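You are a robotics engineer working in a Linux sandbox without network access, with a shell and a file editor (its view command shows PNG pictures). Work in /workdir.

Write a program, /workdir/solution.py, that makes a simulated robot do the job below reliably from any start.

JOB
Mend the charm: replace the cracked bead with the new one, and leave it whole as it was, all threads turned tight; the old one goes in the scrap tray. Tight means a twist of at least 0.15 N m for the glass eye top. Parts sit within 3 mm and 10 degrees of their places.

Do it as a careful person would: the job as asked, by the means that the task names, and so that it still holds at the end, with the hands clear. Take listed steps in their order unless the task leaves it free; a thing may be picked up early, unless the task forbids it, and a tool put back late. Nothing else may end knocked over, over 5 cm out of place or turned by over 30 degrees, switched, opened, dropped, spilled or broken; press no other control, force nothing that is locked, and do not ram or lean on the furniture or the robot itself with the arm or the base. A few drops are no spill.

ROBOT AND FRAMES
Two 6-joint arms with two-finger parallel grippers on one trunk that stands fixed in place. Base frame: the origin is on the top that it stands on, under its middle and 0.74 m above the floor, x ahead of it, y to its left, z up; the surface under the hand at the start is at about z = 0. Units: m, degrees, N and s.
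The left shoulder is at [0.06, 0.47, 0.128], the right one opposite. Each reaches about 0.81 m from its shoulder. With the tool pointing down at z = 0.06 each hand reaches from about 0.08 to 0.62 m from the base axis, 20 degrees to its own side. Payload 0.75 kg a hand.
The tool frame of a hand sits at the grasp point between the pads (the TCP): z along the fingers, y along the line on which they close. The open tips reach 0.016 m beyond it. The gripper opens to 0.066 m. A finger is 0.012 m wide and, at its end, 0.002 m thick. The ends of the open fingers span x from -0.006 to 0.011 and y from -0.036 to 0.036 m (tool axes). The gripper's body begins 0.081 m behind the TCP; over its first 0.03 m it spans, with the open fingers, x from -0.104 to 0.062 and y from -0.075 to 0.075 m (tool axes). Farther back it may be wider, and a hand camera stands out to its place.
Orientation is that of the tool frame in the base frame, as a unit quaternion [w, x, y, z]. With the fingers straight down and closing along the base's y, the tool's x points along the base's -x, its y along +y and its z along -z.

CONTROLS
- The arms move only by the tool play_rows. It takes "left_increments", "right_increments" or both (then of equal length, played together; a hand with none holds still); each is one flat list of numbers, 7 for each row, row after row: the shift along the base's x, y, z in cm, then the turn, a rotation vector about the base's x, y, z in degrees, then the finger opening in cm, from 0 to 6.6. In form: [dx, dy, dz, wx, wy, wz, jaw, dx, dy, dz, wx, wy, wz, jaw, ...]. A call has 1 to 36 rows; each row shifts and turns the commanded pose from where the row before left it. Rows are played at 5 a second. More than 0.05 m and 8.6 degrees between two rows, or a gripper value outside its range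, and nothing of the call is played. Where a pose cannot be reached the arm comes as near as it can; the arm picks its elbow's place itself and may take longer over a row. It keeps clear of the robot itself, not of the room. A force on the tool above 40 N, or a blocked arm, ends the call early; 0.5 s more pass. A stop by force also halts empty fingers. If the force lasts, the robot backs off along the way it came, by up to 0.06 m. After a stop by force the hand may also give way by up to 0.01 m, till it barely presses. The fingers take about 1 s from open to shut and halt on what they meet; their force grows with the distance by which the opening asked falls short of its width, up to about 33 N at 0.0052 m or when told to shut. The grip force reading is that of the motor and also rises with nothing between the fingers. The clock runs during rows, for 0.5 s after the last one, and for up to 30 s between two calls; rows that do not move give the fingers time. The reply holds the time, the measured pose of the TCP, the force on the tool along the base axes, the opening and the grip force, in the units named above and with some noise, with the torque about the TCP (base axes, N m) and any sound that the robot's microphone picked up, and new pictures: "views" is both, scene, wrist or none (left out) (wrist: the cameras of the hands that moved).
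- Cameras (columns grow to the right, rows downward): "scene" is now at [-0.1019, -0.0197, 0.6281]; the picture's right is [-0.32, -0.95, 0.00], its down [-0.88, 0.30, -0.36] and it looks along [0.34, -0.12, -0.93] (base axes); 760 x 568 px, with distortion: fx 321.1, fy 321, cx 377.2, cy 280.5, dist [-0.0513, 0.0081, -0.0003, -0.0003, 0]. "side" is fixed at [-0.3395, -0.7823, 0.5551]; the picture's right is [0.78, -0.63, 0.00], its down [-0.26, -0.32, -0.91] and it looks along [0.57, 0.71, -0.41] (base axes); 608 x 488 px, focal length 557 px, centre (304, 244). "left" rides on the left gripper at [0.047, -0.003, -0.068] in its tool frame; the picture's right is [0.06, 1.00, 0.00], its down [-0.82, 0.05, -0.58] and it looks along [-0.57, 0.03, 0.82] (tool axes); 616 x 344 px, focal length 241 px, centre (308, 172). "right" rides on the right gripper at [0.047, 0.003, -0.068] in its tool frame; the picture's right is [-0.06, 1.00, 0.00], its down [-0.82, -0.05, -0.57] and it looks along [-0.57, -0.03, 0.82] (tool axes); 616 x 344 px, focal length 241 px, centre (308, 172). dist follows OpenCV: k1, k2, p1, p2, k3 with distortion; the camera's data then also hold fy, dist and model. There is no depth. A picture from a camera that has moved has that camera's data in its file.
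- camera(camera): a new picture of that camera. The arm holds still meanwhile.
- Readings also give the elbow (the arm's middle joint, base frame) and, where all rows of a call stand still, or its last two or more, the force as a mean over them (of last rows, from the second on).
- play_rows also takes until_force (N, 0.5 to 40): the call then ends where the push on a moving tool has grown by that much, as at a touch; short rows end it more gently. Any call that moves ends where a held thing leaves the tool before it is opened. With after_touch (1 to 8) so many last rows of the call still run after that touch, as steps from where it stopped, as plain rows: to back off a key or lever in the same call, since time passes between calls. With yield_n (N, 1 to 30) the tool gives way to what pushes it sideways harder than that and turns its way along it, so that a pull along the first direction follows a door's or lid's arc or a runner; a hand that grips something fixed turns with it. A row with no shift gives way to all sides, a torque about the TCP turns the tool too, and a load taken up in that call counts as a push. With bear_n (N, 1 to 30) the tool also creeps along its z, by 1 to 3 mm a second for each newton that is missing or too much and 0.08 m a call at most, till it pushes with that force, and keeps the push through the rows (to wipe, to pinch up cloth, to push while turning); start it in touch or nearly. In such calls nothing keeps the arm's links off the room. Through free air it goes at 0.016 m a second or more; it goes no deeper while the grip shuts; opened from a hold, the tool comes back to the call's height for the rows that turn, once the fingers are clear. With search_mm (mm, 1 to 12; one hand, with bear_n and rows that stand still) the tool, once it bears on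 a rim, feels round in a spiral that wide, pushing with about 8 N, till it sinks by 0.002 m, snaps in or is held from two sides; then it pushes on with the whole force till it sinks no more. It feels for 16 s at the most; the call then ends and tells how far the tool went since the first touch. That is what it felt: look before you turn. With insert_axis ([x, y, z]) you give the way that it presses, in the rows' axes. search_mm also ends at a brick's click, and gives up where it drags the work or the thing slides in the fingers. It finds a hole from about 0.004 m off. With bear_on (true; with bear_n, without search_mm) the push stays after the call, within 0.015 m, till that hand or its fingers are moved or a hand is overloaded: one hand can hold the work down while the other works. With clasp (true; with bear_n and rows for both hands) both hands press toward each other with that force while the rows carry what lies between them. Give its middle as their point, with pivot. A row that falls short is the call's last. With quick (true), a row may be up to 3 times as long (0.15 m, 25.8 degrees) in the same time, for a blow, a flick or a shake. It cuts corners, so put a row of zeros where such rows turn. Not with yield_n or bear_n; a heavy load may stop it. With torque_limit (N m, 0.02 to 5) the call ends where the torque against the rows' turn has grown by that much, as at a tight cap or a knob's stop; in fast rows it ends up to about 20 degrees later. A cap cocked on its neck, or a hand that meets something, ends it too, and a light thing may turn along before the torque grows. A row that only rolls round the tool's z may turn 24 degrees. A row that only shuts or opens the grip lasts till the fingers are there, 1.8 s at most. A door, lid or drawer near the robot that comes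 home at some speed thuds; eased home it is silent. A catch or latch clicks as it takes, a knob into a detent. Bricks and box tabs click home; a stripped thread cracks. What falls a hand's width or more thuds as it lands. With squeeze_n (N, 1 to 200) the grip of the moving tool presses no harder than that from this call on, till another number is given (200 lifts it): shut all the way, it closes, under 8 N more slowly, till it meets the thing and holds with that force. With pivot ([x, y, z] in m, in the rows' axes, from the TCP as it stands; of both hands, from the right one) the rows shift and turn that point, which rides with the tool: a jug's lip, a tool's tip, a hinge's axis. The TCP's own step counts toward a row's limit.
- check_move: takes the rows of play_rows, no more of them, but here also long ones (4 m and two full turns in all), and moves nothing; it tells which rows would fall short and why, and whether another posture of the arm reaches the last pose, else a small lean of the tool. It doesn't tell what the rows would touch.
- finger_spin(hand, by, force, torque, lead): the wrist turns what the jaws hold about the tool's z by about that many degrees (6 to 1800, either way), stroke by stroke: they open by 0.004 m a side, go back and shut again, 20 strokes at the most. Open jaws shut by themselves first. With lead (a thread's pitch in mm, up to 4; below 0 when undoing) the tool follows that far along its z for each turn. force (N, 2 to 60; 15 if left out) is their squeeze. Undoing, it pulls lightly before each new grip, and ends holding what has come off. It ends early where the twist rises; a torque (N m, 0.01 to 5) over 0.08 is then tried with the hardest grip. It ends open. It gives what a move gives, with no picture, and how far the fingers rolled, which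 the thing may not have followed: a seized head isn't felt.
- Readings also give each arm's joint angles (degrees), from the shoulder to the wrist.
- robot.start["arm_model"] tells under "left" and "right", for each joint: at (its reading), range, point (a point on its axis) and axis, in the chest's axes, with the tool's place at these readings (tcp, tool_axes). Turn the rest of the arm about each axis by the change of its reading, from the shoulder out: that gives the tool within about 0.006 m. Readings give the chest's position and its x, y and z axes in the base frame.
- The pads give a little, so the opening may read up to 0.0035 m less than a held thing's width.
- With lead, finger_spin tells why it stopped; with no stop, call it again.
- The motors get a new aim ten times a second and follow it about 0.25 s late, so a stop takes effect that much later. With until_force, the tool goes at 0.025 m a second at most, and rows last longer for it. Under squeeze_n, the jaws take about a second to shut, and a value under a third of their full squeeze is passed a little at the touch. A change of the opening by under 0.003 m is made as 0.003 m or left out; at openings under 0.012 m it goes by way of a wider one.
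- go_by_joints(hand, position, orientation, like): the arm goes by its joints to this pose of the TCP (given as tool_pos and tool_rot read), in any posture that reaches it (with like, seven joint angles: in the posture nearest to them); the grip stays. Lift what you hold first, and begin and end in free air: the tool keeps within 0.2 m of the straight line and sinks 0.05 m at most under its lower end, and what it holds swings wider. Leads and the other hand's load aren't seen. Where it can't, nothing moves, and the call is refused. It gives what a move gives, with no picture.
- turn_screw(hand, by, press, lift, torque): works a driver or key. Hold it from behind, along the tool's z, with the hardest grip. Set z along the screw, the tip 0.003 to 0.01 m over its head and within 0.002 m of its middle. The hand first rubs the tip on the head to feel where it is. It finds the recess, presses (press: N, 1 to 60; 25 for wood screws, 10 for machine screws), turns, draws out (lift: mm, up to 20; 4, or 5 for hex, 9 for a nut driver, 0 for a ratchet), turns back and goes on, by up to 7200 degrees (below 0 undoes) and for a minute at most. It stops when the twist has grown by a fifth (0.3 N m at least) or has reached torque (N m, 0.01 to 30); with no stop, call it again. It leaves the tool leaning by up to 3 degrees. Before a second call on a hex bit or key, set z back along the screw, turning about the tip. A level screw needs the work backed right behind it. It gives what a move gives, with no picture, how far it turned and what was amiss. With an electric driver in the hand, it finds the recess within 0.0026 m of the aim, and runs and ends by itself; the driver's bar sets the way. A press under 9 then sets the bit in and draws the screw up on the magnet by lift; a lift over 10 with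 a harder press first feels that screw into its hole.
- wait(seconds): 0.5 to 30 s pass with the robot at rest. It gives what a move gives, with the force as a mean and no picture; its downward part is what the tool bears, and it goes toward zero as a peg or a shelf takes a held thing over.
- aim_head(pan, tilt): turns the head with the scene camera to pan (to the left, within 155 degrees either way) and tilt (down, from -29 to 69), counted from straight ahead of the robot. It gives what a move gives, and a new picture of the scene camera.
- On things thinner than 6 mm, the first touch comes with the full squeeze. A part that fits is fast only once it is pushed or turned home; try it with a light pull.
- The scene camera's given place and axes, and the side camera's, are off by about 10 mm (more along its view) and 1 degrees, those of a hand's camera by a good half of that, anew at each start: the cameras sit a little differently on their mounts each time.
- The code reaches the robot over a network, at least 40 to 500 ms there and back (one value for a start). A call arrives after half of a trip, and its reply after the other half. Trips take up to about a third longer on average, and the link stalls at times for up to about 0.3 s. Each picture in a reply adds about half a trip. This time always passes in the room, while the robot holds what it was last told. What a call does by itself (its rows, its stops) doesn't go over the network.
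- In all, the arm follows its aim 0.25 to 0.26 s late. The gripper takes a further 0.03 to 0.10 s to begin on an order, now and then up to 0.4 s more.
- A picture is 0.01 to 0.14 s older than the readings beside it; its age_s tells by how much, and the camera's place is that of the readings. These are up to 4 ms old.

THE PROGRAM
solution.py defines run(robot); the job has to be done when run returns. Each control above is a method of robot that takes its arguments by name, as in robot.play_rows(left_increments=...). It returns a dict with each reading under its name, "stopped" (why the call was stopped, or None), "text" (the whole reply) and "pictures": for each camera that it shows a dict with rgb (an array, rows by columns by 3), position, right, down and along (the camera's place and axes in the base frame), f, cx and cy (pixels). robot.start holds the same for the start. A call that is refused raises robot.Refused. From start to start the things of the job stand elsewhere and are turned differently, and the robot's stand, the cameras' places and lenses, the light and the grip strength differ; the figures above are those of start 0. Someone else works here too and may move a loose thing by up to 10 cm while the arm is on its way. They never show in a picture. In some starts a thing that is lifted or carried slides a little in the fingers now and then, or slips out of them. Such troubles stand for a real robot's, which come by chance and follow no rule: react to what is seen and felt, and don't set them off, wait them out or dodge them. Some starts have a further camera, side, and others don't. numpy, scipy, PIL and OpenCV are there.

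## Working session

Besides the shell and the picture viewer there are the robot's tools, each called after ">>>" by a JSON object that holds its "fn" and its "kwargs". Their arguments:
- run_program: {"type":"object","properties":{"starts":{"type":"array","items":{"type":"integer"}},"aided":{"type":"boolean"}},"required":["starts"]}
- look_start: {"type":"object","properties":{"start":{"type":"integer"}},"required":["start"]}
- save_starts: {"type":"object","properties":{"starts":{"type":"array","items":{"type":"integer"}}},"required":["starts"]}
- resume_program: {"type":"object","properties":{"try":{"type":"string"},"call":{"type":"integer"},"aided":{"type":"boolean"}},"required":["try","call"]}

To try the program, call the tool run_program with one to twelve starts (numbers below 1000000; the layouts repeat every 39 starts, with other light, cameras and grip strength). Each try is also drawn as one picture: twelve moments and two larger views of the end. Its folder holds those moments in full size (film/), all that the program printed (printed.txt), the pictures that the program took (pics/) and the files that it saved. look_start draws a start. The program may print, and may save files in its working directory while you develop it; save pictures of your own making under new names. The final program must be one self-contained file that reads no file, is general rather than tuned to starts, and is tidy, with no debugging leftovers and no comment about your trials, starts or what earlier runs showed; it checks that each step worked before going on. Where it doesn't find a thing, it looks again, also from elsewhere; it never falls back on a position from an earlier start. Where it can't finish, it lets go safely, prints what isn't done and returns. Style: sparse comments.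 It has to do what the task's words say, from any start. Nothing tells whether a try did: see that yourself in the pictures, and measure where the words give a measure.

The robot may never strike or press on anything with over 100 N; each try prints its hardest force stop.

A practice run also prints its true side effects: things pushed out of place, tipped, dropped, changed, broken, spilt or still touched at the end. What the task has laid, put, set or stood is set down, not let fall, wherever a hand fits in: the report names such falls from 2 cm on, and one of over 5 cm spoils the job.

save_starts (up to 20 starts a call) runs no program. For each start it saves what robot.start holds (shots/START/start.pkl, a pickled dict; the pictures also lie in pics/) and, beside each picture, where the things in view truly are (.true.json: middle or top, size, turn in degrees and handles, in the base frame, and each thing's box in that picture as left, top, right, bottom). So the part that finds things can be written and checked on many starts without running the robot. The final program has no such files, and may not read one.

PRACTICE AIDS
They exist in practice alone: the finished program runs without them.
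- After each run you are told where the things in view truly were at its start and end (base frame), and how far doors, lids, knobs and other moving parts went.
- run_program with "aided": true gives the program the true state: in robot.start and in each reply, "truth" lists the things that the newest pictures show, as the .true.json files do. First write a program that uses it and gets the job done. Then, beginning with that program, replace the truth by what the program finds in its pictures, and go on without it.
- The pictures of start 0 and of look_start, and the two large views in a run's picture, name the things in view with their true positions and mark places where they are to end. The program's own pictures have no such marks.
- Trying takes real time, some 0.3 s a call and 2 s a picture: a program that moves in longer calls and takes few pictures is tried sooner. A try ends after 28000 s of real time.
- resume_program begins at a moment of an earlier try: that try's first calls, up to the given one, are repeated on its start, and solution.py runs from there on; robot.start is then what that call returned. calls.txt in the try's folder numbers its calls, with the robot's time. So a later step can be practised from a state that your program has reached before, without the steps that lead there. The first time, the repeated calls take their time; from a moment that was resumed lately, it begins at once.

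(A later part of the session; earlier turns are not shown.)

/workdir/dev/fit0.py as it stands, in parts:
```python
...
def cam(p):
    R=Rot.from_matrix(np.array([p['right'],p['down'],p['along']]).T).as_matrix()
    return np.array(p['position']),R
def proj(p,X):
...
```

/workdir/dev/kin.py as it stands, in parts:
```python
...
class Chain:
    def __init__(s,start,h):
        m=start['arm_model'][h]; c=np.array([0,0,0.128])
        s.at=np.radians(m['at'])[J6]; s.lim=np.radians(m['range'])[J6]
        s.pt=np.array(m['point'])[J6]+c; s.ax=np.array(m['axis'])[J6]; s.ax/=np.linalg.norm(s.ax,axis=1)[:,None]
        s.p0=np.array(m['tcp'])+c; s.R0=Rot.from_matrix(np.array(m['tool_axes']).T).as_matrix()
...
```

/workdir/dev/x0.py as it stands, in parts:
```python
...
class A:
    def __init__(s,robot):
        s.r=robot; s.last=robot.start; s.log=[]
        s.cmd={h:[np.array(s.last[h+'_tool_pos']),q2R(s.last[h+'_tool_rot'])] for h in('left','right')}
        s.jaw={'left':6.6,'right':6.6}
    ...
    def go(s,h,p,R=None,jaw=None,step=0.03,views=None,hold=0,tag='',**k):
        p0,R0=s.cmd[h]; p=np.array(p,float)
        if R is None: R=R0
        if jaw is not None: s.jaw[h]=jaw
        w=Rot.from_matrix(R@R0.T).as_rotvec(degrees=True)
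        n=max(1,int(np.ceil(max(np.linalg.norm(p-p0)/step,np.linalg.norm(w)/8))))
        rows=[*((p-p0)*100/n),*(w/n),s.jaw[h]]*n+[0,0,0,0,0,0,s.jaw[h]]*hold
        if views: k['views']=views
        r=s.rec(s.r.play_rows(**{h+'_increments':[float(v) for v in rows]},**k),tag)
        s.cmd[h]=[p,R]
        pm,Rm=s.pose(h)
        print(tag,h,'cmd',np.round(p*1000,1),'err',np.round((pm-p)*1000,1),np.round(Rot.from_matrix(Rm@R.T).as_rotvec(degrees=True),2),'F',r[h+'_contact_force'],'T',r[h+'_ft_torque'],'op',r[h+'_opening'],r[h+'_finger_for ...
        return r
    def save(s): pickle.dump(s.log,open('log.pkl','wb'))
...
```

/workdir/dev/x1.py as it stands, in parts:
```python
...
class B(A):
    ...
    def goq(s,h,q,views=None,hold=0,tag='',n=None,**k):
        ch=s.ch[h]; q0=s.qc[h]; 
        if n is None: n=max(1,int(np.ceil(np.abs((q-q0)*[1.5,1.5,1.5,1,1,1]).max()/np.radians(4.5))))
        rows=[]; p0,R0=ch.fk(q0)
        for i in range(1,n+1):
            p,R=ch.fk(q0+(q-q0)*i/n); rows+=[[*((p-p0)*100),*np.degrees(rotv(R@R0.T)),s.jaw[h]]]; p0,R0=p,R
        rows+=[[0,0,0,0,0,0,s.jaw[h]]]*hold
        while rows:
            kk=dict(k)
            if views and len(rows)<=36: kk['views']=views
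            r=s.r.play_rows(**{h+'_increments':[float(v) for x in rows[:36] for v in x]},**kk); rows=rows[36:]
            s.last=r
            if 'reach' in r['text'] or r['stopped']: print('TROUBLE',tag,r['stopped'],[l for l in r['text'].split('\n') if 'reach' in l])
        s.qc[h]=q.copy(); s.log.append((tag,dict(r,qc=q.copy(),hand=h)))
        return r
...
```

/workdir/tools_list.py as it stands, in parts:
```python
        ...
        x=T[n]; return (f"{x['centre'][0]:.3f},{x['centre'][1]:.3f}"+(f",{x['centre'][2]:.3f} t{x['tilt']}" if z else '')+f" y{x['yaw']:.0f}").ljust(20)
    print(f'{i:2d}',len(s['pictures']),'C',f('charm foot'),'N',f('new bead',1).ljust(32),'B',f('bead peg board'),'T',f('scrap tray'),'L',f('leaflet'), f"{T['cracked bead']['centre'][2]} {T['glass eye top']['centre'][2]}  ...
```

```bash
cd /workdir && cat > dev/p1_arm.py <<'E'
"""Mends the glass eye charm: swaps the cracked bead for the new one."""
import cv2
import numpy as np
from scipy.optimize import least_squares
from scipy.sparse.csgraph import dijkstra
from scipy.spatial.transform import Rotation

MM = 0.001
DEG = np.pi / 180
UP = np.array([0.0, 0.0, 1.0])
OPEN = 0.066


class Trouble(Exception):
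    """A step did not work out; it may be tried again."""


class Dropped(Trouble):
    """The held part has left the fingers."""


# ---------------------------------------------------------------- geometry

def norm(v):
    return np.linalg.norm(v, axis=-1)


def unit(v):
    return v / np.maximum(norm(v), 1e-12)[..., None]


def turn(vector):
    return Rotation.from_rotvec(vector).as_matrix()


def turn_vector(matrix):
    return Rotation.from_matrix(matrix).as_rotvec()


def turn_y(angle):
    return turn(np.multiply.outer(angle, [0.0, 1.0, 0.0]))


def turn_z(angle):
    return turn(np.multiply.outer(angle, UP))


def angle_between(a, b):
    return np.arccos(np.clip(np.sum(unit(a) * unit(b), -1), -1, 1))


def align(a, b):
    """The shortest rotation that takes direction a to direction b."""
    return turn(unit(np.cross(a, b)) * angle_between(a, b)[..., None])


def heading(angle):
    return np.stack([np.cos(angle), np.sin(angle), 0 * angle], -1)


def downward(yaw, lean=0.0, toward=None):
    """Tool pointing down, its camera looking along yaw, its tips leant toward a heading."""
    toward = yaw if toward is None else toward
    axis = heading(np.asarray(toward, float) - np.pi / 2)
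    return turn(axis * np.asarray(lean, float)[..., None]) @ turn_z(yaw) @ np.diag([-1.0, 1.0, -1.0])


class Pose:
    def __init__(self, p, R=None):
        self.p = np.array(p, float)
        self.R = np.eye(3) if R is None else np.array(R, float)

    def __matmul__(self, other):
        return Pose(self.p + self.R @ other.p, self.R @ other.R)

    def __call__(self, points):
        return np.asarray(points) @ self.R.T + self.p

    def inverse(self):
        return Pose(-self.p @ self.R, self.R.T)

    def shifted(self, shift):
        return Pose(self.p + shift, self.R)

    @property
    def axis(self):
        return self.R[:, 2]


# ---------------------------------------------------------------- arms

class Arm:
    """One arm. Joint angles are in radians, and mirrored for the left arm."""

    JOINTS = [0, 1, 3, 4, 5, 6]
    LOW = np.array([-30, -98, 27, -130, 14, -170]) * DEG
    HIGH = np.array([170, 66, 168, 130, 121, 170]) * DEG
    PLAY = np.array([0.14, 0.68, 0.32, 0.2, 0.3, 0.18]) * DEG

    def __init__(self, robot, side):
        self.robot, self.side = robot, side
        model = robot.start["arm_model"][side]
        points = np.array(model["point"]) + [0, 0, robot.start["chest position"][2]]
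        self.hand = np.sign(model["axis"][0][2])
        self.low, self.high = self.LOW.copy(), self.HIGH.copy()
        if self.hand < 0:
            self.low[0], self.high[0] = -self.HIGH[0], -self.LOW[0]
        self.shoulder = points[1]
        upper = points[3] - points[1]
        wrist_to_tcp = np.array(model["tcp"]) - model["point"][5]
        self.lengths = norm(upper), norm(points[5] - points[3]), norm(wrist_to_tcp)
        forward = heading(model["at"][0] * DEG * self.hand)
        self.crook = np.arctan2(upper @ forward, upper[2]) - model["at"][1] * DEG
        self.offset = np.zeros(6)
        self.bias = np.zeros(6)
        self.take(robot.start)
        self.command = self.read.copy()
        self.way = np.zeros(6)
        self.jaw = OPEN
        self.held = None
        self.calibrated = False
        picture = robot.start["pictures"][side]
        axes = np.array([picture["right"], picture["down"], picture["along"]]).T
        camera = Pose(picture["position"], Rotation.from_matrix(axes).as_matrix())
        self.camera = self.pose.inverse() @ camera

    def links(self, q):
        """Elbow, wrist, TCP and tool axes for one or many postures."""
        q = np.moveaxis(q, -1, 0)
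        forward = heading(q[0])
        joints, place = [], self.shoulder
        for length, slope in zip(self.lengths, (q[1] + self.crook, q[1] + q[2])):
            place = place + length * (forward * np.sin(slope)[..., None] + UP * np.cos(slope)[..., None])
            joints.append(place)
        R = turn_z(q[0]) @ turn_y(q[1] + q[2]) @ turn_z(q[3]) @ turn_y(q[4]) @ turn_z(q[5])
        return joints[0], joints[1], place + self.lengths[2] * R[..., 2], R

    def forward(self, q):
        return Pose(*self.links(q)[2:])

    def solve(self, p, R):
        """Postures for one or many tool poses; out of reach, the arm is stretched."""
        a, b, c = self.lengths
        x, y, z = np.moveaxis(p - c * R[..., 2] - self.shoulder, -1, 0)
        waist = (np.arctan2(y, x) * self.hand + np.pi / 2) % (2 * np.pi) - np.pi / 2
        waist = waist * self.hand
        bend = np.arccos(np.clip((x * x + y * y + z * z - a * a - b * b) / (2 * a * b), -1, 1))
        upper = np.arctan2(np.hypot(x, y), z) - np.arctan2(b * np.sin(bend), a + b * np.cos(bend))
        W = np.swapaxes(turn_z(waist) @ turn_y(upper + bend), -1, -2) @ R
        return np.stack([waist, upper - self.crook, bend + self.crook,
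                         np.arctan2(W[..., 1, 2], W[..., 0, 2]),
                         np.arccos(np.clip(W[..., 2, 2], -1, 1)),
                         np.arctan2(W[..., 2, 1], -W[..., 2, 0])], -1)

    def slack(self, q):
        """How far the postures are from the nearest joint limit."""
        return np.minimum(q - self.low, self.high - q).min(-1)

    def bearing(self, p):
        return np.arctan2(p[..., 1] - self.shoulder[1], p[..., 0] - self.shoulder[0])

    def distance(self, p):
        return norm((p - self.shoulder)[..., :2])

    def take(self, reply):
        w, x, y, z = reply[self.side + "_tool_rot"]
        R = Rotation.from_quat([x, y, z, w]).as_matrix()
        self.read = self.solve(np.array(reply[self.side + "_tool_pos"]), R)
        self.opening = reply[self.side + "_opening"]
        self.force = np.array(reply[self.side + "_contact_force"])
        self.torque = np.array(reply[self.side + "_ft_torque"])
        self.reply = reply

    @property
    def q(self):
        return self.read + self.offset

    @property
    def pose(self):
        return self.forward(self.q)

    def rows(self, commands):
        _, _, p, R = self.links(np.vstack([self.command, commands]))
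        turns = turn_vector(R[1:] @ np.swapaxes(R[:-1], 1, 2)) / DEG
        rows = np.c_[np.diff(p, axis=0) * 100, turns, np.full(len(turns), self.jaw * 100)]
        return {self.side + "_increments": rows.ravel().tolist()}

    def play(self, commands, **options):
        """Plays joint commands as rows; False if they were cut short."""
        for first in range(0, len(commands), 36):
            part = commands[first:first + 36]
            self.take(self.robot.play_rows(**self.rows(part), **options))
            self.command = part[-1].copy()
            if self.reply["stopped"] or "out of reach" in self.reply["text"]:
                self.command = self.read - self.bias
                self.way[:] = 0
                return False
        return True

    def follow(self, path, learn=True, **options):
        """Follows true postures, leading each joint by its friction."""
        at, command, commands = self.read.copy(), self.command.copy(), []
        moved = np.zeros(6, bool)
        for q in np.atleast_2d(path) - self.offset:
            step = np.abs(q - at) > 0.07 * DEG
            self.way[step] = np.sign(q - at)[step]
            at[step] = q[step]
            command[step] = (q - self.bias + self.way * self.PLAY)[step]
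            moved |= step
            commands.append(command.copy())
        done = self.play(np.array(commands), **options)
        if done and learn:
            self.bias[moved] += 0.7 * (self.read - at)[moved]
        return done

    def line(self, start, end, step=0.01):
        """Postures along the straight way between two tool poses."""
        twist = turn_vector(end.R @ start.R.T)
        count = int(max(norm(end.p - start.p) / step, norm(twist) / (5 * DEG))) + 1
        t = np.arange(1, count + 1)[:, None] / count
        return self.solve(start.p + t * (end.p - start.p), turn(t * twist) @ start.R)

    def slide(self, end, step=0.01, **options):
        path = self.line(self.pose, end, step)
        if self.slack(path).min() < -4 * DEG or np.abs(np.diff(path, axis=0, prepend=[self.q])).max() > 0.6:
            raise Trouble("the way is out of reach")
        return self.follow(path, **options)

    def settle(self, end, within=0.5 * MM, tries=5):
        for _ in range(tries):
            miss = (end.p - self.pose.p) * [1, 1, 0.4]
            if norm(miss) < within and norm(turn_vector(end.R.T @ self.pose.R)) < 1 * DEG:
                break
            self.slide(end)

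    def set_jaw(self, width, squeeze=None, rows=2):
        self.jaw = width
        self.play(np.tile(self.command, (rows, 1)), **({"squeeze_n": squeeze} if squeeze else {}))

    def picture(self):
        reply = self.robot.camera(camera=self.side)
        self.take(reply)
        return reply["pictures"][self.side]

    def look(self):
        picture = self.picture()
        return self.view(picture, self.q, self.opening)

    def view(self, picture, q, opening):
        view = View(picture, self.forward(q) @ self.camera)
        view.tool = self.forward(q)
        for side in (-1, 1):
            for piece in FINGER:
                view.cover(view.tool((piece + [0, opening / 2, 0]) * [1, side, 1]))
        return view
E
cat > dev/p2_vision.py <<'E'


# ---------------------------------------------------------------- shapes

def lathe(profile):
    """Points of a turned body; the profile is (height, radius) in mm."""
    ring = heading(np.arange(72) * 5 * DEG)
    return np.vstack([radius * ring + height * UP for height, radius in profile]) * MM


def ball(radius, height):
    angles = np.linspace(-1, 1, 19) * np.arcsin(height / 2 / radius)
    return lathe(zip(radius * np.sin(angles), radius * np.cos(angles)))


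def drum(radius, height, bevel):
    half = height / 2
    return lathe([(-half, radius - bevel), (bevel - half, radius), (half - bevel, radius), (half, radius - bevel)])


def raised(pieces, height):
    return [(colour, points + height * UP) for colour, points in pieces]


# Convex pieces of a finger at y > 0, with the jaws shut.
TIP = np.array([[12.2, 8.24, 0], [9.4, 0, 15.8], [-1.0, 0, 15.8], [-9.9, 2.35, -10]]) * MM
FINGER = [np.array(piece) * MM for piece in (
    [[9.4, 0, 15.8], [-1, 0, 15.8], [12.2, 8.5, 0], [15, 19, -16], [14.5, 2.5, -16], [-12, 2.8, -16], [-10, 19, -16]],
    [[15, 19, -16], [14.5, 2.5, -16], [-12, 2.8, -16], [22, 50, -40], [22, 5, -50], [-24, 5, -50], [-20, 50, -50]])]

BASE = [("foot", lathe([(0, 43), (2, 45), (14, 45), (18.5, 39)])),
        ("brass", lathe([(18.5, 15.8), (20.5, 15.8), (28, 9)])),
        ("violet", ball(17.1, 31) + 43.3 * MM * UP),
        ("brass", drum(11, 12, 1) + 65 * MM * UP)]
ROD_RADIUS, ROD_TOP = 2.5, 147


class Part:
    """A loose part. Its frame sits where it is gripped, z along its bore."""

    def __init__(self, name, pieces, seat, width, below, above, depth):
        self.name, self.pieces = name, pieces
        self.seat, self.width, self.below, self.above = seat * MM, width * MM, below * MM, above * MM
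        self.grip = np.array([0 if name == "glass eye top" else 3, 0, depth]) * MM
        self.pose = None


def make_parts():
    bead = [("teal", ball(16.05, 29))]
    spacer = [("white", drum(12, 12, 1.1))]
    carnelian = [("orange", lathe([(-13, 9.1), (-9.5, 11), (-4, 12), (4, 12), (9.5, 11), (13, 9.1)]))]
    top = [("brass", lathe([(-37, 8.9), (-25, 8.9), (-20, 4.6)])),
           ("blue", drum(22, 11.8, 2.7)[:, [0, 2, 1]])]
    return (Part("cracked bead", bead, 85.4, 32, 14.5, 14.5, 8), Part("new bead", bead, 85.4, 32, 14.5, 14.5, 8),
            Part("white spacer", spacer, 106, 24, 6, 6, 13), Part("carnelian bead", carnelian, 125, 24, 13, 13, 12),
            Part("glass eye top", top, 175, 44, 37, 22, 6))


# ---------------------------------------------------------------- pictures

class View:
    """A picture with the pose of its camera."""

    def __init__(self, picture, pose=None):
        axes = np.array([picture["right"], picture["down"], picture["along"]]).T
        self.pose = pose or Pose(picture["position"], axes)
        self.image = picture["rgb"].astype(np.float32)
        self.focal = np.array([picture["f"], picture.get("fy", picture["f"])])
        self.centre = np.array([picture["cx"], picture["cy"]]) - 0.5
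        self.bulge = picture.get("dist", [0, 0])[:2]
        self.hidden = np.zeros(self.image.shape[:2], np.uint8)
        self._colours = None

    def project(self, points):
        local = (points - self.pose.p) @ self.pose.R
        flat = local[..., :2] / np.maximum(local[..., 2:], 0.005)
        r2 = np.minimum(np.sum(flat ** 2, -1, keepdims=True), 3)
        return flat * (1 + self.bulge[0] * r2 + self.bulge[1] * r2 ** 2) * self.focal + self.centre

    def ray(self, pixels):
        seen = flat = (np.asarray(pixels, float) - self.centre) / self.focal
        for _ in range(8):
            r2 = np.sum(flat ** 2, -1, keepdims=True)
            flat = seen / (1 + self.bulge[0] * r2 + self.bulge[1] * r2 ** 2)
        return unit(np.concatenate([flat, np.ones_like(flat[..., :1])], -1) @ self.pose.R.T)

    def at_height(self, pixels, height):
        ray = self.ray(pixels)
        return self.pose.p + ray * ((height - self.pose.p[2]) / np.minimum(ray[..., 2:], -0.01))

    def paint(self, mask, points, value=1, rim=0):
        hull = np.round(cv2.convexHull(self.project(points).astype(np.float32)) * 8).astype(np.int32)
        cv2.fillConvexPoly(mask, hull, value, shift=3)
        if rim:
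            cv2.polylines(mask, [hull], True, value, 2 * rim + 1, shift=3)

    def cover(self, points):
        self.paint(self.hidden, points, rim=3)

    def inside(self, pixels, border=3):
        return np.all((pixels >= border) & (pixels < np.array(self.hidden.shape[::-1]) - border - 1), -1)

    def sample(self, layer, pixels):
        pixels = np.asarray(pixels, np.float32)
        return cv2.remap(layer, pixels[..., 0], pixels[..., 1], cv2.INTER_LINEAR, borderMode=cv2.BORDER_REPLICATE)

    @property
    def colours(self):
        if self._colours is None:
            self._colours = sort_colours(self.image)
        return self._colours

    def edges(self, pixels, normals, reach):
        """Distance along each normal to the clearest edge, and its contrast."""
        steps = np.arange(-reach - 1.5, reach + 1.51, 0.5)
        lines = pixels[:, None] + steps[:, None] * normals[:, None]
        along = normals[:, None, ::-1] * [-1, 1]
        shades = sum(self.sample(self.image, lines + k * along) for k in (-1, 0, 1)) / 3
        slope, steps = norm(shades[:, 2:] - shades[:, :-2]), steps[1:-1]
        best = (slope * np.exp(-0.5 * (steps / reach) ** 2))[:, 2:-2].argmax(1) + 2
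        near = np.take_along_axis(slope, best[:, None] + np.arange(-2, 3), 1)
        weight = np.maximum(near - 0.4 * near[:, 2:3], 0) + 1e-6
        return steps[best] + weight @ np.arange(-1, 1.1, 0.5) / weight.sum(1), near[:, 2]

    def outline(self, points, spacing):
        """Points on a convex body's outline, with their outward normals in the picture."""
        pixels = self.project(points)
        order = cv2.convexHull(pixels.astype(np.float32), returnPoints=False)[:, 0]
        after = np.roll(order, -1)
        sides = pixels[after] - pixels[order]
        ends = np.r_[0, np.cumsum(norm(sides))]
        marks = np.arange(0, ends[-1], max(min(spacing, ends[-1] / 24), ends[-1] / 300))
        k = np.searchsorted(ends, marks, "right") - 1
        share = ((marks - ends[k]) / norm(sides)[k])[:, None]
        normals = unit(sides[k])[:, ::-1] * [1, -1]
        return points[order[k]] * (1 - share) + points[after[k]] * share, normals

    def front_to_back(self, pieces, pose):
        level = pose.inverse()(self.pose.p)[2]
        gaps = [abs(np.clip(level, points[:, 2].min(), points[:, 2].max()) - level) for _, points in pieces]
        return [(pieces[i][0], pose(pieces[i][1])) for i in np.argsort(gaps, kind="stable")]

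    def contour(self, pieces, pose):
        """The visible outline of a stack of convex pieces."""
        hidden, found = self.hidden.copy(), []
        for _, points in self.front_to_back(pieces, pose):
            spots, normals = self.outline(points, 3)
            pixels = self.project(spots)
            seen = self.inside(pixels)
            seen[seen] = hidden[tuple(np.round(pixels[seen]).astype(int).T[::-1])] == 0
            found.append(np.c_[spots, normals][seen])
            self.paint(hidden, points, rim=1)
        found = np.vstack(found)
        return found[:, :3], found[:, 3:]

    def regions(self, pieces, pose):
        """The visible area of each colour of the body, and the whole of it."""
        labels = np.zeros_like(self.hidden)
        names = sorted({colour for colour, _ in pieces})
        for colour, points in self.front_to_back(pieces, pose)[::-1]:
            self.paint(labels, points, names.index(colour) + 1)
        return {name: (labels == k + 1) & (self.hidden == 0) for k, name in enumerate(names)}, labels > 0

    def likeness(self, pieces, pose):
        """For each visible colour of the body, the share of its area that has that colour."""
        regions, _ = self.regions(pieces, pose)
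        return {name: float(self.colours[name][area].mean()) for name, area in regions.items()
                if name in self.colours and area.sum() > 25}

    def shift_onto(self, pieces, pose, reach):
        """Shifts the body across the picture to where its colours are."""
        regions, whole = self.regions(pieces, pose)
        if not whole.any():
            return pose
        x, y, w, h = cv2.boundingRect(cv2.dilate(whole.astype(np.uint8), np.ones((11, 11))))
        score = np.zeros((2 * reach + 1, 2 * reach + 1))
        for name, area in regions.items():
            if name in self.colours and area.sum() > 10:
                area = area.astype(np.float32)
                pattern = (area - cv2.dilate(area, np.ones((9, 9))) * ~whole) / np.sqrt(area.sum())
                field = np.pad(self.colours[name], reach)[y:y + h + 2 * reach, x:x + w + 2 * reach]
                score += cv2.matchTemplate(field, pattern[y:y + h, x:x + w].astype(np.float32), cv2.TM_CCORR)
        score -= 0.02 * np.abs(score).max() * norm(np.moveaxis(np.indices(score.shape), 0, -1) / reach - 1) + 1e-9
        shift = np.array(np.unravel_index(score.argmax(), score.shape))[::-1] - reach
        middle = pose(np.mean([points.mean(0) for _, points in pieces], 0))
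        depth = (middle - self.pose.p) @ self.pose.axis
        return pose.shifted(self.pose.R[:, :2] @ (shift / self.focal) * depth)

    def fit(self, pieces, pose, spread=(0.01, 0.01, 0.01, 0.1, 0.1, 1e-4), reaches=(6, 4, 3, 2, 2), prior=None):
        """Fits the body's outline to the picture's edges. Gives the pose and the share that fits.

        spread is how far the pose may be from prior: shifts along the base's axes, turns about its own."""
        prior, share = prior or pose, 0.0
        for reach in reaches:
            spots, normals = self.contour(pieces, pose)
            if len(spots) < 12:
                return pose, 0.0
            misses, contrast = self.edges(self.project(spots), normals, reach)
            local = self.pose.inverse()(spots)
            pull = np.c_[normals, -np.sum(normals * local[:, :2], 1) / local[:, 2]]
            pull = pull * self.focal[0] / local[:, 2:] @ self.pose.R.T
            slope = np.c_[pull, np.cross(spots - pose.p, pull) @ pose.R]
            stiffness = 1 / np.square(spread)
            back = np.r_[prior.p - pose.p, turn_vector(pose.R.T @ prior.R)]
            step = np.zeros(6)
            for k in range(6):
                scale = 0.2 * reach * (2 if k < 2 else 1)
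                weight = np.clip(contrast / 25, 0, 1) / (1 + ((misses - slope @ step) / scale) ** 2)
                step = np.linalg.solve(slope.T * weight @ slope + np.diag(stiffness),
                                       slope.T @ (weight * misses) + stiffness * back)
            pose = Pose(pose.p + step[:3], pose.R @ turn(step[3:]))
            share = np.mean((np.abs(misses - slope @ step) < 0.8) & (contrast > 8))
        return pose, share


def sort_colours(image):
    smooth = cv2.GaussianBlur(image, (0, 0), 0.8) / 255
    hue, tint, light = np.moveaxis(cv2.cvtColor(smooth, cv2.COLOR_RGB2HSV), -1, 0)

    def band(middle, width, least):
        return (np.abs((hue - middle + 180) % 360 - 180) < width) & (tint > least) & (light > 0.1)

    masks = {"violet": band(285, 28, 0.28), "teal": band(170, 24, 0.25), "orange": band(14, 12, 0.58),
             "blue": band(230, 18, 0.45),
             "foot": (light < 0.6 * np.percentile(light, 75)) & (tint < 0.4) & (light > 0.12)}
    return {name: mask.astype(np.float32) for name, mask in masks.items()}


def fit_camera(camera, picture, opening):
    """Corrects a hand camera's pose in the tool from the edges of the open fingertips."""
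    corners = np.array([(TIP + [0, opening / 2, 0]) * [1, side, 1] for side in (-1, 1)])
    spots, ahead = [], []
    for corner, side in zip(corners, (-1, 1)):
        for k, count in enumerate((14, 8, 18)):
            line = np.linspace(corner[k], corner[k + 1], count + 4)[2:-2]
            spots.append(line)
            ahead.append(line + side * (corner[k + 1] - corner[k]) * 0.01)
    spots, ahead = np.vstack(spots), np.vstack(ahead)

    def moved(x):
        view.pose = Pose(camera.p + x[:3], turn(x[3:]) @ camera.R)
        pixels = view.project(spots)
        return pixels, unit(view.project(ahead) - pixels)[:, ::-1] * [-1, 1]

    view = View(picture)
    grey = cv2.GaussianBlur(view.image.max(2), (0, 0), 1.2)
    shifts = np.mgrid[-40:41, -40:41].reshape(2, -1).T[:, None]
    best = (-1, None)
    for nearer in np.arange(-20, 21, 2.5) * MM:
        pixels, normals = moved(np.r_[camera.axis * nearer, 0, 0, 0])
        outer, inner = (view.sample(grey, pixels + shifts + k * normals) for k in (2.5, -2.5))
        score = np.clip((outer - inner) / (outer + inner + 20), -0.3, 0.3).mean(1)
        depth = view.pose.inverse()(spots)[:, 2].mean()
        if score.max() > best[0]:
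            best = score.max(), view.pose.p - camera.p - camera.R[:, :2] @ (shifts[score.argmax(), 0] / view.focal) * depth
    x = np.r_[best[1], 0, 0, 0]
    for reach in (4, 2, 2):
        pixels, normals = moved(x)
        found = pixels + normals * view.edges(pixels, normals, reach)[0][:, None]

        def misfit(x):
            return np.r_[np.sum((moved(x)[0] - found) * normals, 1) / 0.3, x[:3] / 0.01, x[3:] / 0.003]

        x = least_squares(misfit, x, loss="cauchy", x_scale=0.003).x
    share = np.mean(np.abs(misfit(x)[:-6]) < 2.5)
    return view.pose, share
E
cat > /tmp/t1.py <<'E'
import pickle,time
src=''.join(open(f'/workdir/dev/{n}.py').read() for n in('p1_arm','p2_vision')); exec(src)
np.set_printoptions(precision=2,suppress=True,linewidth=200)
class R_: pass
for s in(1,5):
    rb=R_(); rb.start=pickle.load(open(f'/workdir/shots/{s}/start.pkl','rb'))
    log=pickle.load(open(f'/workdir/runs/005_start{s}/log.pkl','rb'))
    for h in('left','right'):
        a=Arm(rb,h); L=[r for t,r in log if t=='view' and r['hand']==h]
        a.take(L[14]); print(h,a.lengths,a.crook/DEG,a.read/DEG,L[14][h+'_joint angles'],(a.pose.p-L[14][h+'_tool_pos'])*1000)
        for idx in ([0,1,2],[3,4,5,6],[7,8,9,10]):
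            pic=dict(L[0]['pictures'][h]); pic['rgb']=np.max([L[i]['pictures'][h]['rgb'] for i in idx],0)
            t=time.time(); c,q=fit_camera(a.camera,pic,0.0659); print('   ',c.p*1000,turn_vector(c.R@a.camera.R.T)/DEG,q,time.time()-t)
v=a.view(L[2]['pictures'][h],a.q,0.0659); a.camera=c
L=[r for t,r in log if t=='jaw' and r['hand']==h]
from PIL import Image
ims=[]
for k in(0,3):
    v=a.view(L[k]['pictures'][h],a.q,L[k][h+'_opening']); im=(255*(v.image/255)**.6).astype(np.uint8); im[(v.hidden-cv2.erode(v.hidden,np.ones((3,3))))>0]=[255,0,0]; ims.append(im)
Image.fromarray(np.hstack(ims)).save('/tmp/m.png')
E
rm -f /tmp/m.png; python3 /tmp/t1.py
```

```text
left (np.float64(0.3058743859822198), np.float64(0.29994697864789377), np.float64(0.19983045313465114)) 11.230282046607666 [-82.06  31.55  41.63  -0.77 108.98  79.63] [82.1, 31.5, 0.0, 41.7, 0.7, 108.9, -79.7] [-0. -0.  0.]
    [ 51.32  -1.66 -74.54] [-0.58  0.25  0.15] 1.0 0.37972378730773926
    [ 51.23  -1.69 -74.59] [-0.58  0.31  0.12] 1.0 0.2996094226837158
    [ 51.28  -1.86 -74.56] [-0.66  0.28  0.09] 1.0 0.3011355400085449
right (np.float64(0.30592160760560866), np.float64(0.299975565671606), np.float64(0.19972546157162835)) 11.23824987823471 [81.23  7.48 78.51 -0.59 94.03 80.5 ] [81.2, 7.5, 0.0, 78.5, -0.6, 94.0, 80.4] [0. 0. 0.]
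    [ 45.18   0.6  -71.03] [-0.07 -0.08  0.78] 1.0 0.351102352142334
    [ 45.23   0.56 -70.92] [-0.05 -0.11  0.72] 1.0 0.3991677761077881
    [ 45.22   0.53 -70.92] [-0.06 -0.1   0.72] 1.0 0.3304007053375244
left (np.float64(0.30590158548134394), np.float64(0.2999788325865677), np.float64(0.19982134520616157)) 11.223248355747513 [-78.37  19.98  60.63  -0.79 100.9   80.04] [78.4, 20.0, 0.0, 60.6, 0.7, 101.0, -80.0] [-0.  0.  0.]
    [ 41.88  -7.52 -61.21] [-0.05 -0.13 -0.17] 1.0 0.32831382751464844
    [ 41.87  -7.6  -61.24] [-0.08 -0.13 -0.21] 1.0 0.3214700222015381
    [ 41.91  -7.62 -61.27] [-0.08 -0.16 -0.22] 1.0 0.28096818923950195
right (np.float64(0.30588334377667575), np.float64(0.30001134978530397), np.float64(0.19971702481260833)) 11.226833099035826 [78.93 18.75 63.05 -0.53 99.16 80.  ] [79.0, 18.7, 0.0, 63.1, -0.6, 99.1, 80.0] [-0.  0.  0.]
    [ 48.44   3.08 -67.65] [ 0.6  -0.09  0.22] 1.0 0.2865126132965088
    [ 48.44   3.05 -67.66] [ 0.58 -0.08  0.21] 1.0 0.2921638488769531
    [ 48.47   2.88 -67.64] [ 0.51 -0.1   0.16] 1.0 0.3262028694152832
```

View /tmp/m.png

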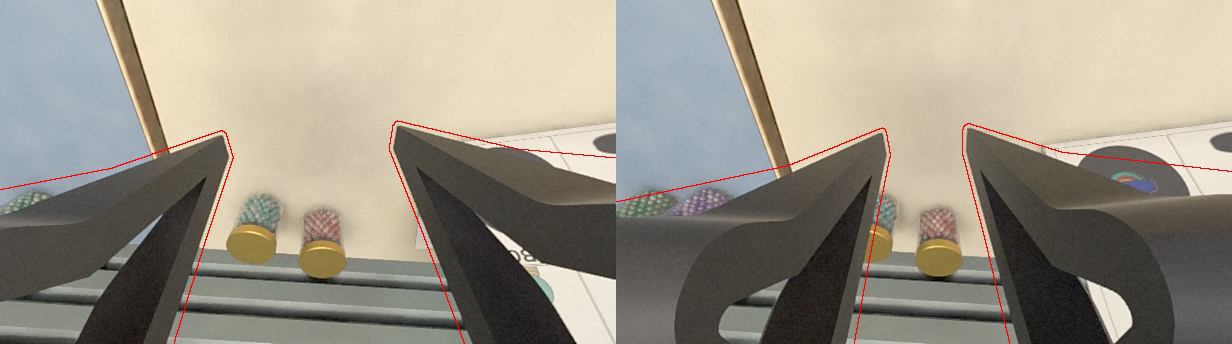

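```bash
cd /workdir; ls -la . dev runs; cat dev/p1_arm.py
```

```text
.:
total 40
drwxr-xr-x  7 agent agent 4096 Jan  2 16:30 .
drwxr-xr-x 22 root  root  4096 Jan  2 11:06 ..
drwxr-xr-x  2 agent agent 4096 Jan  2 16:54 dev
drwxr-xr-x  2 agent agent 4096 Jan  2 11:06 pics
drwxr-xr-x  6 agent agent 4096 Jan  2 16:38 runs
drwxr-xr-x 42 agent agent 4096 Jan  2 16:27 shots
-rw-r--r--  1 agent agent 6256 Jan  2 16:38 solution.py
drwxr-xr-x  3 agent agent 4096 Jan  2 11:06 start0
-rw-r--r--  1 agent agent 1010 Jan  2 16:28 tools_list.py

dev:
total 60
drwxr-xr-x 2 agent agent  4096 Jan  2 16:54 .
drwxr-xr-x 7 agent agent  4096 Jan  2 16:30 ..
-rw-r--r-- 1 agent agent  5764 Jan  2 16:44 fit0.py
-rw-r--r-- 1 agent agent  1449 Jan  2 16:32 kin.py
-rw-r--r-- 1 agent agent   780 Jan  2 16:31 mont.py
-rw-r--r-- 1 agent agent  9610 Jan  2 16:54 p1_arm.py
-rw-r--r-- 1 agent agent 13424 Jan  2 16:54 p2_vision.py
-rw-r--r-- 1 agent agent  1818 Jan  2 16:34 x0.py
-rw-r--r-- 1 agent agent  1320 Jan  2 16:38 x1.py

runs:
total 24
drwxr-xr-x 6 agent agent 4096 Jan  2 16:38 .
drwxr-xr-x 7 agent agent 4096 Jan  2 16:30 ..
drwxr-xr-x 4 agent agent 4096 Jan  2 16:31 003_start0
drwxr-xr-x 4 agent agent 4096 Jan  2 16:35 004_start13
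drwxr-xr-x 4 agent agent 4096 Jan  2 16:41 005_start1
drwxr-xr-x 4 agent agent 4096 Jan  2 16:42 005_start5
"""Mends the glass eye charm: swaps the cracked bead for the new one."""
import cv2
import numpy as np
from scipy.optimize import least_squares
from scipy.sparse.csgraph import dijkstra
from scipy.spatial.transform import Rotation

MM = 0.001
DEG = np.pi / 180
UP = np.array([0.0, 0.0, 1.0])
OPEN = 0.066


class Trouble(Exception):
    """A step did not work out; it may be tried again."""


class Dropped(Trouble):
    """The held part has left the fingers."""


# ---------------------------------------------------------------- geometry

def norm(v):
    return np.linalg.norm(v, axis=-1)


def unit(v):
    return v / np.maximum(norm(v), 1e-12)[..., None]


def turn(vector):
    return Rotation.from_rotvec(vector).as_matrix()


def turn_vector(matrix):
    return Rotation.from_matrix(matrix).as_rotvec()


def turn_y(angle):
    return turn(np.multiply.outer(angle, [0.0, 1.0, 0.0]))


def turn_z(angle):
    return turn(np.multiply.outer(angle, UP))


def angle_between(a, b):
    return np.arccos(np.clip(np.sum(unit(a) * unit(b), -1), -1, 1))


def align(a, b):
    """The shortest rotation that takes direction a to direction b."""
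    return turn(unit(np.cross(a, b)) * angle_between(a, b)[..., None])


def heading(angle):
    return np.stack([np.cos(angle), np.sin(angle), 0 * angle], -1)


def downward(yaw, lean=0.0, toward=None):
    """Tool pointing down, its camera looking along yaw, its tips leant toward a heading."""
    toward = yaw if toward is None else toward
    axis = heading(np.asarray(toward, float) - np.pi / 2)
    return turn(axis * np.asarray(lean, float)[..., None]) @ turn_z(yaw) @ np.diag([-1.0, 1.0, -1.0])


class Pose:
    def __init__(self, p, R=None):
        self.p = np.array(p, float)
        self.R = np.eye(3) if R is None else np.array(R, float)

    def __matmul__(self, other):
        return Pose(self.p + self.R @ other.p, self.R @ other.R)

    def __call__(self, points):
        return np.asarray(points) @ self.R.T + self.p

    def inverse(self):
        return Pose(-self.p @ self.R, self.R.T)

    def shifted(self, shift):
        return Pose(self.p + shift, self.R)

    @property
    def axis(self):
        return self.R[:, 2]


# ---------------------------------------------------------------- arms

class Arm:
    """One arm. Joint angles are in radians, and mirrored for the left arm."""

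    JOINTS = [0, 1, 3, 4, 5, 6]
    LOW = np.array([-30, -98, 27, -130, 14, -170]) * DEG
    HIGH = np.array([170, 66, 168, 130, 121, 170]) * DEG
    PLAY = np.array([0.14, 0.68, 0.32, 0.2, 0.3, 0.18]) * DEG

    def __init__(self, robot, side):
        self.robot, self.side = robot, side
        model = robot.start["arm_model"][side]
        points = np.array(model["point"]) + [0, 0, robot.start["chest position"][2]]
        self.hand = np.sign(model["axis"][0][2])
        self.low, self.high = self.LOW.copy(), self.HIGH.copy()
        if self.hand < 0:
            self.low[0], self.high[0] = -self.HIGH[0], -self.LOW[0]
        self.shoulder = points[1]
        upper = points[3] - points[1]
        wrist_to_tcp = np.array(model["tcp"]) - model["point"][5]
        self.lengths = norm(upper), norm(points[5] - points[3]), norm(wrist_to_tcp)
        forward = heading(model["at"][0] * DEG * self.hand)
        self.crook = np.arctan2(upper @ forward, upper[2]) - model["at"][1] * DEG
        self.offset = np.zeros(6)
        self.bias = np.zeros(6)
        self.take(robot.start)
        self.command = self.read.copy()
        self.way = np.zeros(6)
        self.jaw = OPEN
        self.held = None
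        self.calibrated = False
        picture = robot.start["pictures"][side]
        axes = np.array([picture["right"], picture["down"], picture["along"]]).T
        camera = Pose(picture["position"], Rotation.from_matrix(axes).as_matrix())
        self.camera = self.pose.inverse() @ camera

    def links(self, q):
        """Elbow, wrist, TCP and tool axes for one or many postures."""
        q = np.moveaxis(q, -1, 0)
        forward = heading(q[0])
        joints, place = [], self.shoulder
        for length, slope in zip(self.lengths, (q[1] + self.crook, q[1] + q[2])):
            place = place + length * (forward * np.sin(slope)[..., None] + UP * np.cos(slope)[..., None])
            joints.append(place)
        R = turn_z(q[0]) @ turn_y(q[1] + q[2]) @ turn_z(q[3]) @ turn_y(q[4]) @ turn_z(q[5])
        return joints[0], joints[1], place + self.lengths[2] * R[..., 2], R

    def forward(self, q):
        return Pose(*self.links(q)[2:])

    def solve(self, p, R):
        """Postures for one or many tool poses; out of reach, the arm is stretched."""
        a, b, c = self.lengths
        x, y, z = np.moveaxis(p - c * R[..., 2] - self.shoulder, -1, 0)
        waist = (np.arctan2(y, x) * self.hand + np.pi / 2) % (2 * np.pi) - np.pi / 2
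        waist = waist * self.hand
        bend = np.arccos(np.clip((x * x + y * y + z * z - a * a - b * b) / (2 * a * b), -1, 1))
        upper = np.arctan2(np.hypot(x, y), z) - np.arctan2(b * np.sin(bend), a + b * np.cos(bend))
        W = np.swapaxes(turn_z(waist) @ turn_y(upper + bend), -1, -2) @ R
        return np.stack([waist, upper - self.crook, bend + self.crook,
                         np.arctan2(W[..., 1, 2], W[..., 0, 2]),
                         np.arccos(np.clip(W[..., 2, 2], -1, 1)),
                         np.arctan2(W[..., 2, 1], -W[..., 2, 0])], -1)

    def slack(self, q):
        """How far the postures are from the nearest joint limit."""
        return np.minimum(q - self.low, self.high - q).min(-1)

    def bearing(self, p):
        return np.arctan2(p[..., 1] - self.shoulder[1], p[..., 0] - self.shoulder[0])

    def distance(self, p):
        return norm((p - self.shoulder)[..., :2])

    def take(self, reply):
        w, x, y, z = reply[self.side + "_tool_rot"]
        R = Rotation.from_quat([x, y, z, w]).as_matrix()
        self.read = self.solve(np.array(reply[self.side + "_tool_pos"]), R)
        self.opening = reply[self.side + "_opening"]
        self.force = np.array(reply[self.side + "_contact_force"])
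        self.torque = np.array(reply[self.side + "_ft_torque"])
        self.reply = reply

    @property
    def q(self):
        return self.read + self.offset

    @property
    def pose(self):
        return self.forward(self.q)

    def rows(self, commands):
        _, _, p, R = self.links(np.vstack([self.command, commands]))
        turns = turn_vector(R[1:] @ np.swapaxes(R[:-1], 1, 2)) / DEG
        rows = np.c_[np.diff(p, axis=0) * 100, turns, np.full(len(turns), self.jaw * 100)]
        return {self.side + "_increments": rows.ravel().tolist()}

    def play(self, commands, **options):
        """Plays joint commands as rows; False if they were cut short."""
        for first in range(0, len(commands), 36):
            part = commands[first:first + 36]
            self.take(self.robot.play_rows(**self.rows(part), **options))
            self.command = part[-1].copy()
            if self.reply["stopped"] or "out of reach" in self.reply["text"]:
                self.command = self.read - self.bias
                self.way[:] = 0
                return False
        return True

    def follow(self, path, learn=True, **options):
        """Follows true postures, leading each joint by its friction."""
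        at, command, commands = self.read.copy(), self.command.copy(), []
        moved = np.zeros(6, bool)
        for q in np.atleast_2d(path) - self.offset:
            step = np.abs(q - at) > 0.07 * DEG
            self.way[step] = np.sign(q - at)[step]
            at[step] = q[step]
            command[step] = (q - self.bias + self.way * self.PLAY)[step]
            moved |= step
            commands.append(command.copy())
        done = self.play(np.array(commands), **options)
        if done and learn:
            self.bias[moved] += 0.7 * (self.read - at)[moved]
        return done

    def line(self, start, end, step=0.01):
        """Postures along the straight way between two tool poses."""
        twist = turn_vector(end.R @ start.R.T)
        count = int(max(norm(end.p - start.p) / step, norm(twist) / (5 * DEG))) + 1
        t = np.arange(1, count + 1)[:, None] / count
        return self.solve(start.p + t * (end.p - start.p), turn(t * twist) @ start.R)

    def slide(self, end, step=0.01, **options):
        path = self.line(self.pose, end, step)
        if self.slack(path).min() < -4 * DEG or np.abs(np.diff(path, axis=0, prepend=[self.q])).max() > 0.6:
            raise Trouble("the way is out of reach")
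        return self.follow(path, **options)

    def settle(self, end, within=0.5 * MM, tries=5):
        for _ in range(tries):
            miss = (end.p - self.pose.p) * [1, 1, 0.4]
            if norm(miss) < within and norm(turn_vector(end.R.T @ self.pose.R)) < 1 * DEG:
                break
            self.slide(end)

    def set_jaw(self, width, squeeze=None, rows=2):
        self.jaw = width
        self.play(np.tile(self.command, (rows, 1)), **({"squeeze_n": squeeze} if squeeze else {}))

    def picture(self):
        reply = self.robot.camera(camera=self.side)
        self.take(reply)
        return reply["pictures"][self.side]

    def look(self):
        picture = self.picture()
        return self.view(picture, self.q, self.opening)

    def view(self, picture, q, opening):
        view = View(picture, self.forward(q) @ self.camera)
        view.tool = self.forward(q)
        for side in (-1, 1):
            for piece in FINGER:
                view.cover(view.tool((piece + [0, opening / 2, 0]) * [1, side, 1]))
        return view
```

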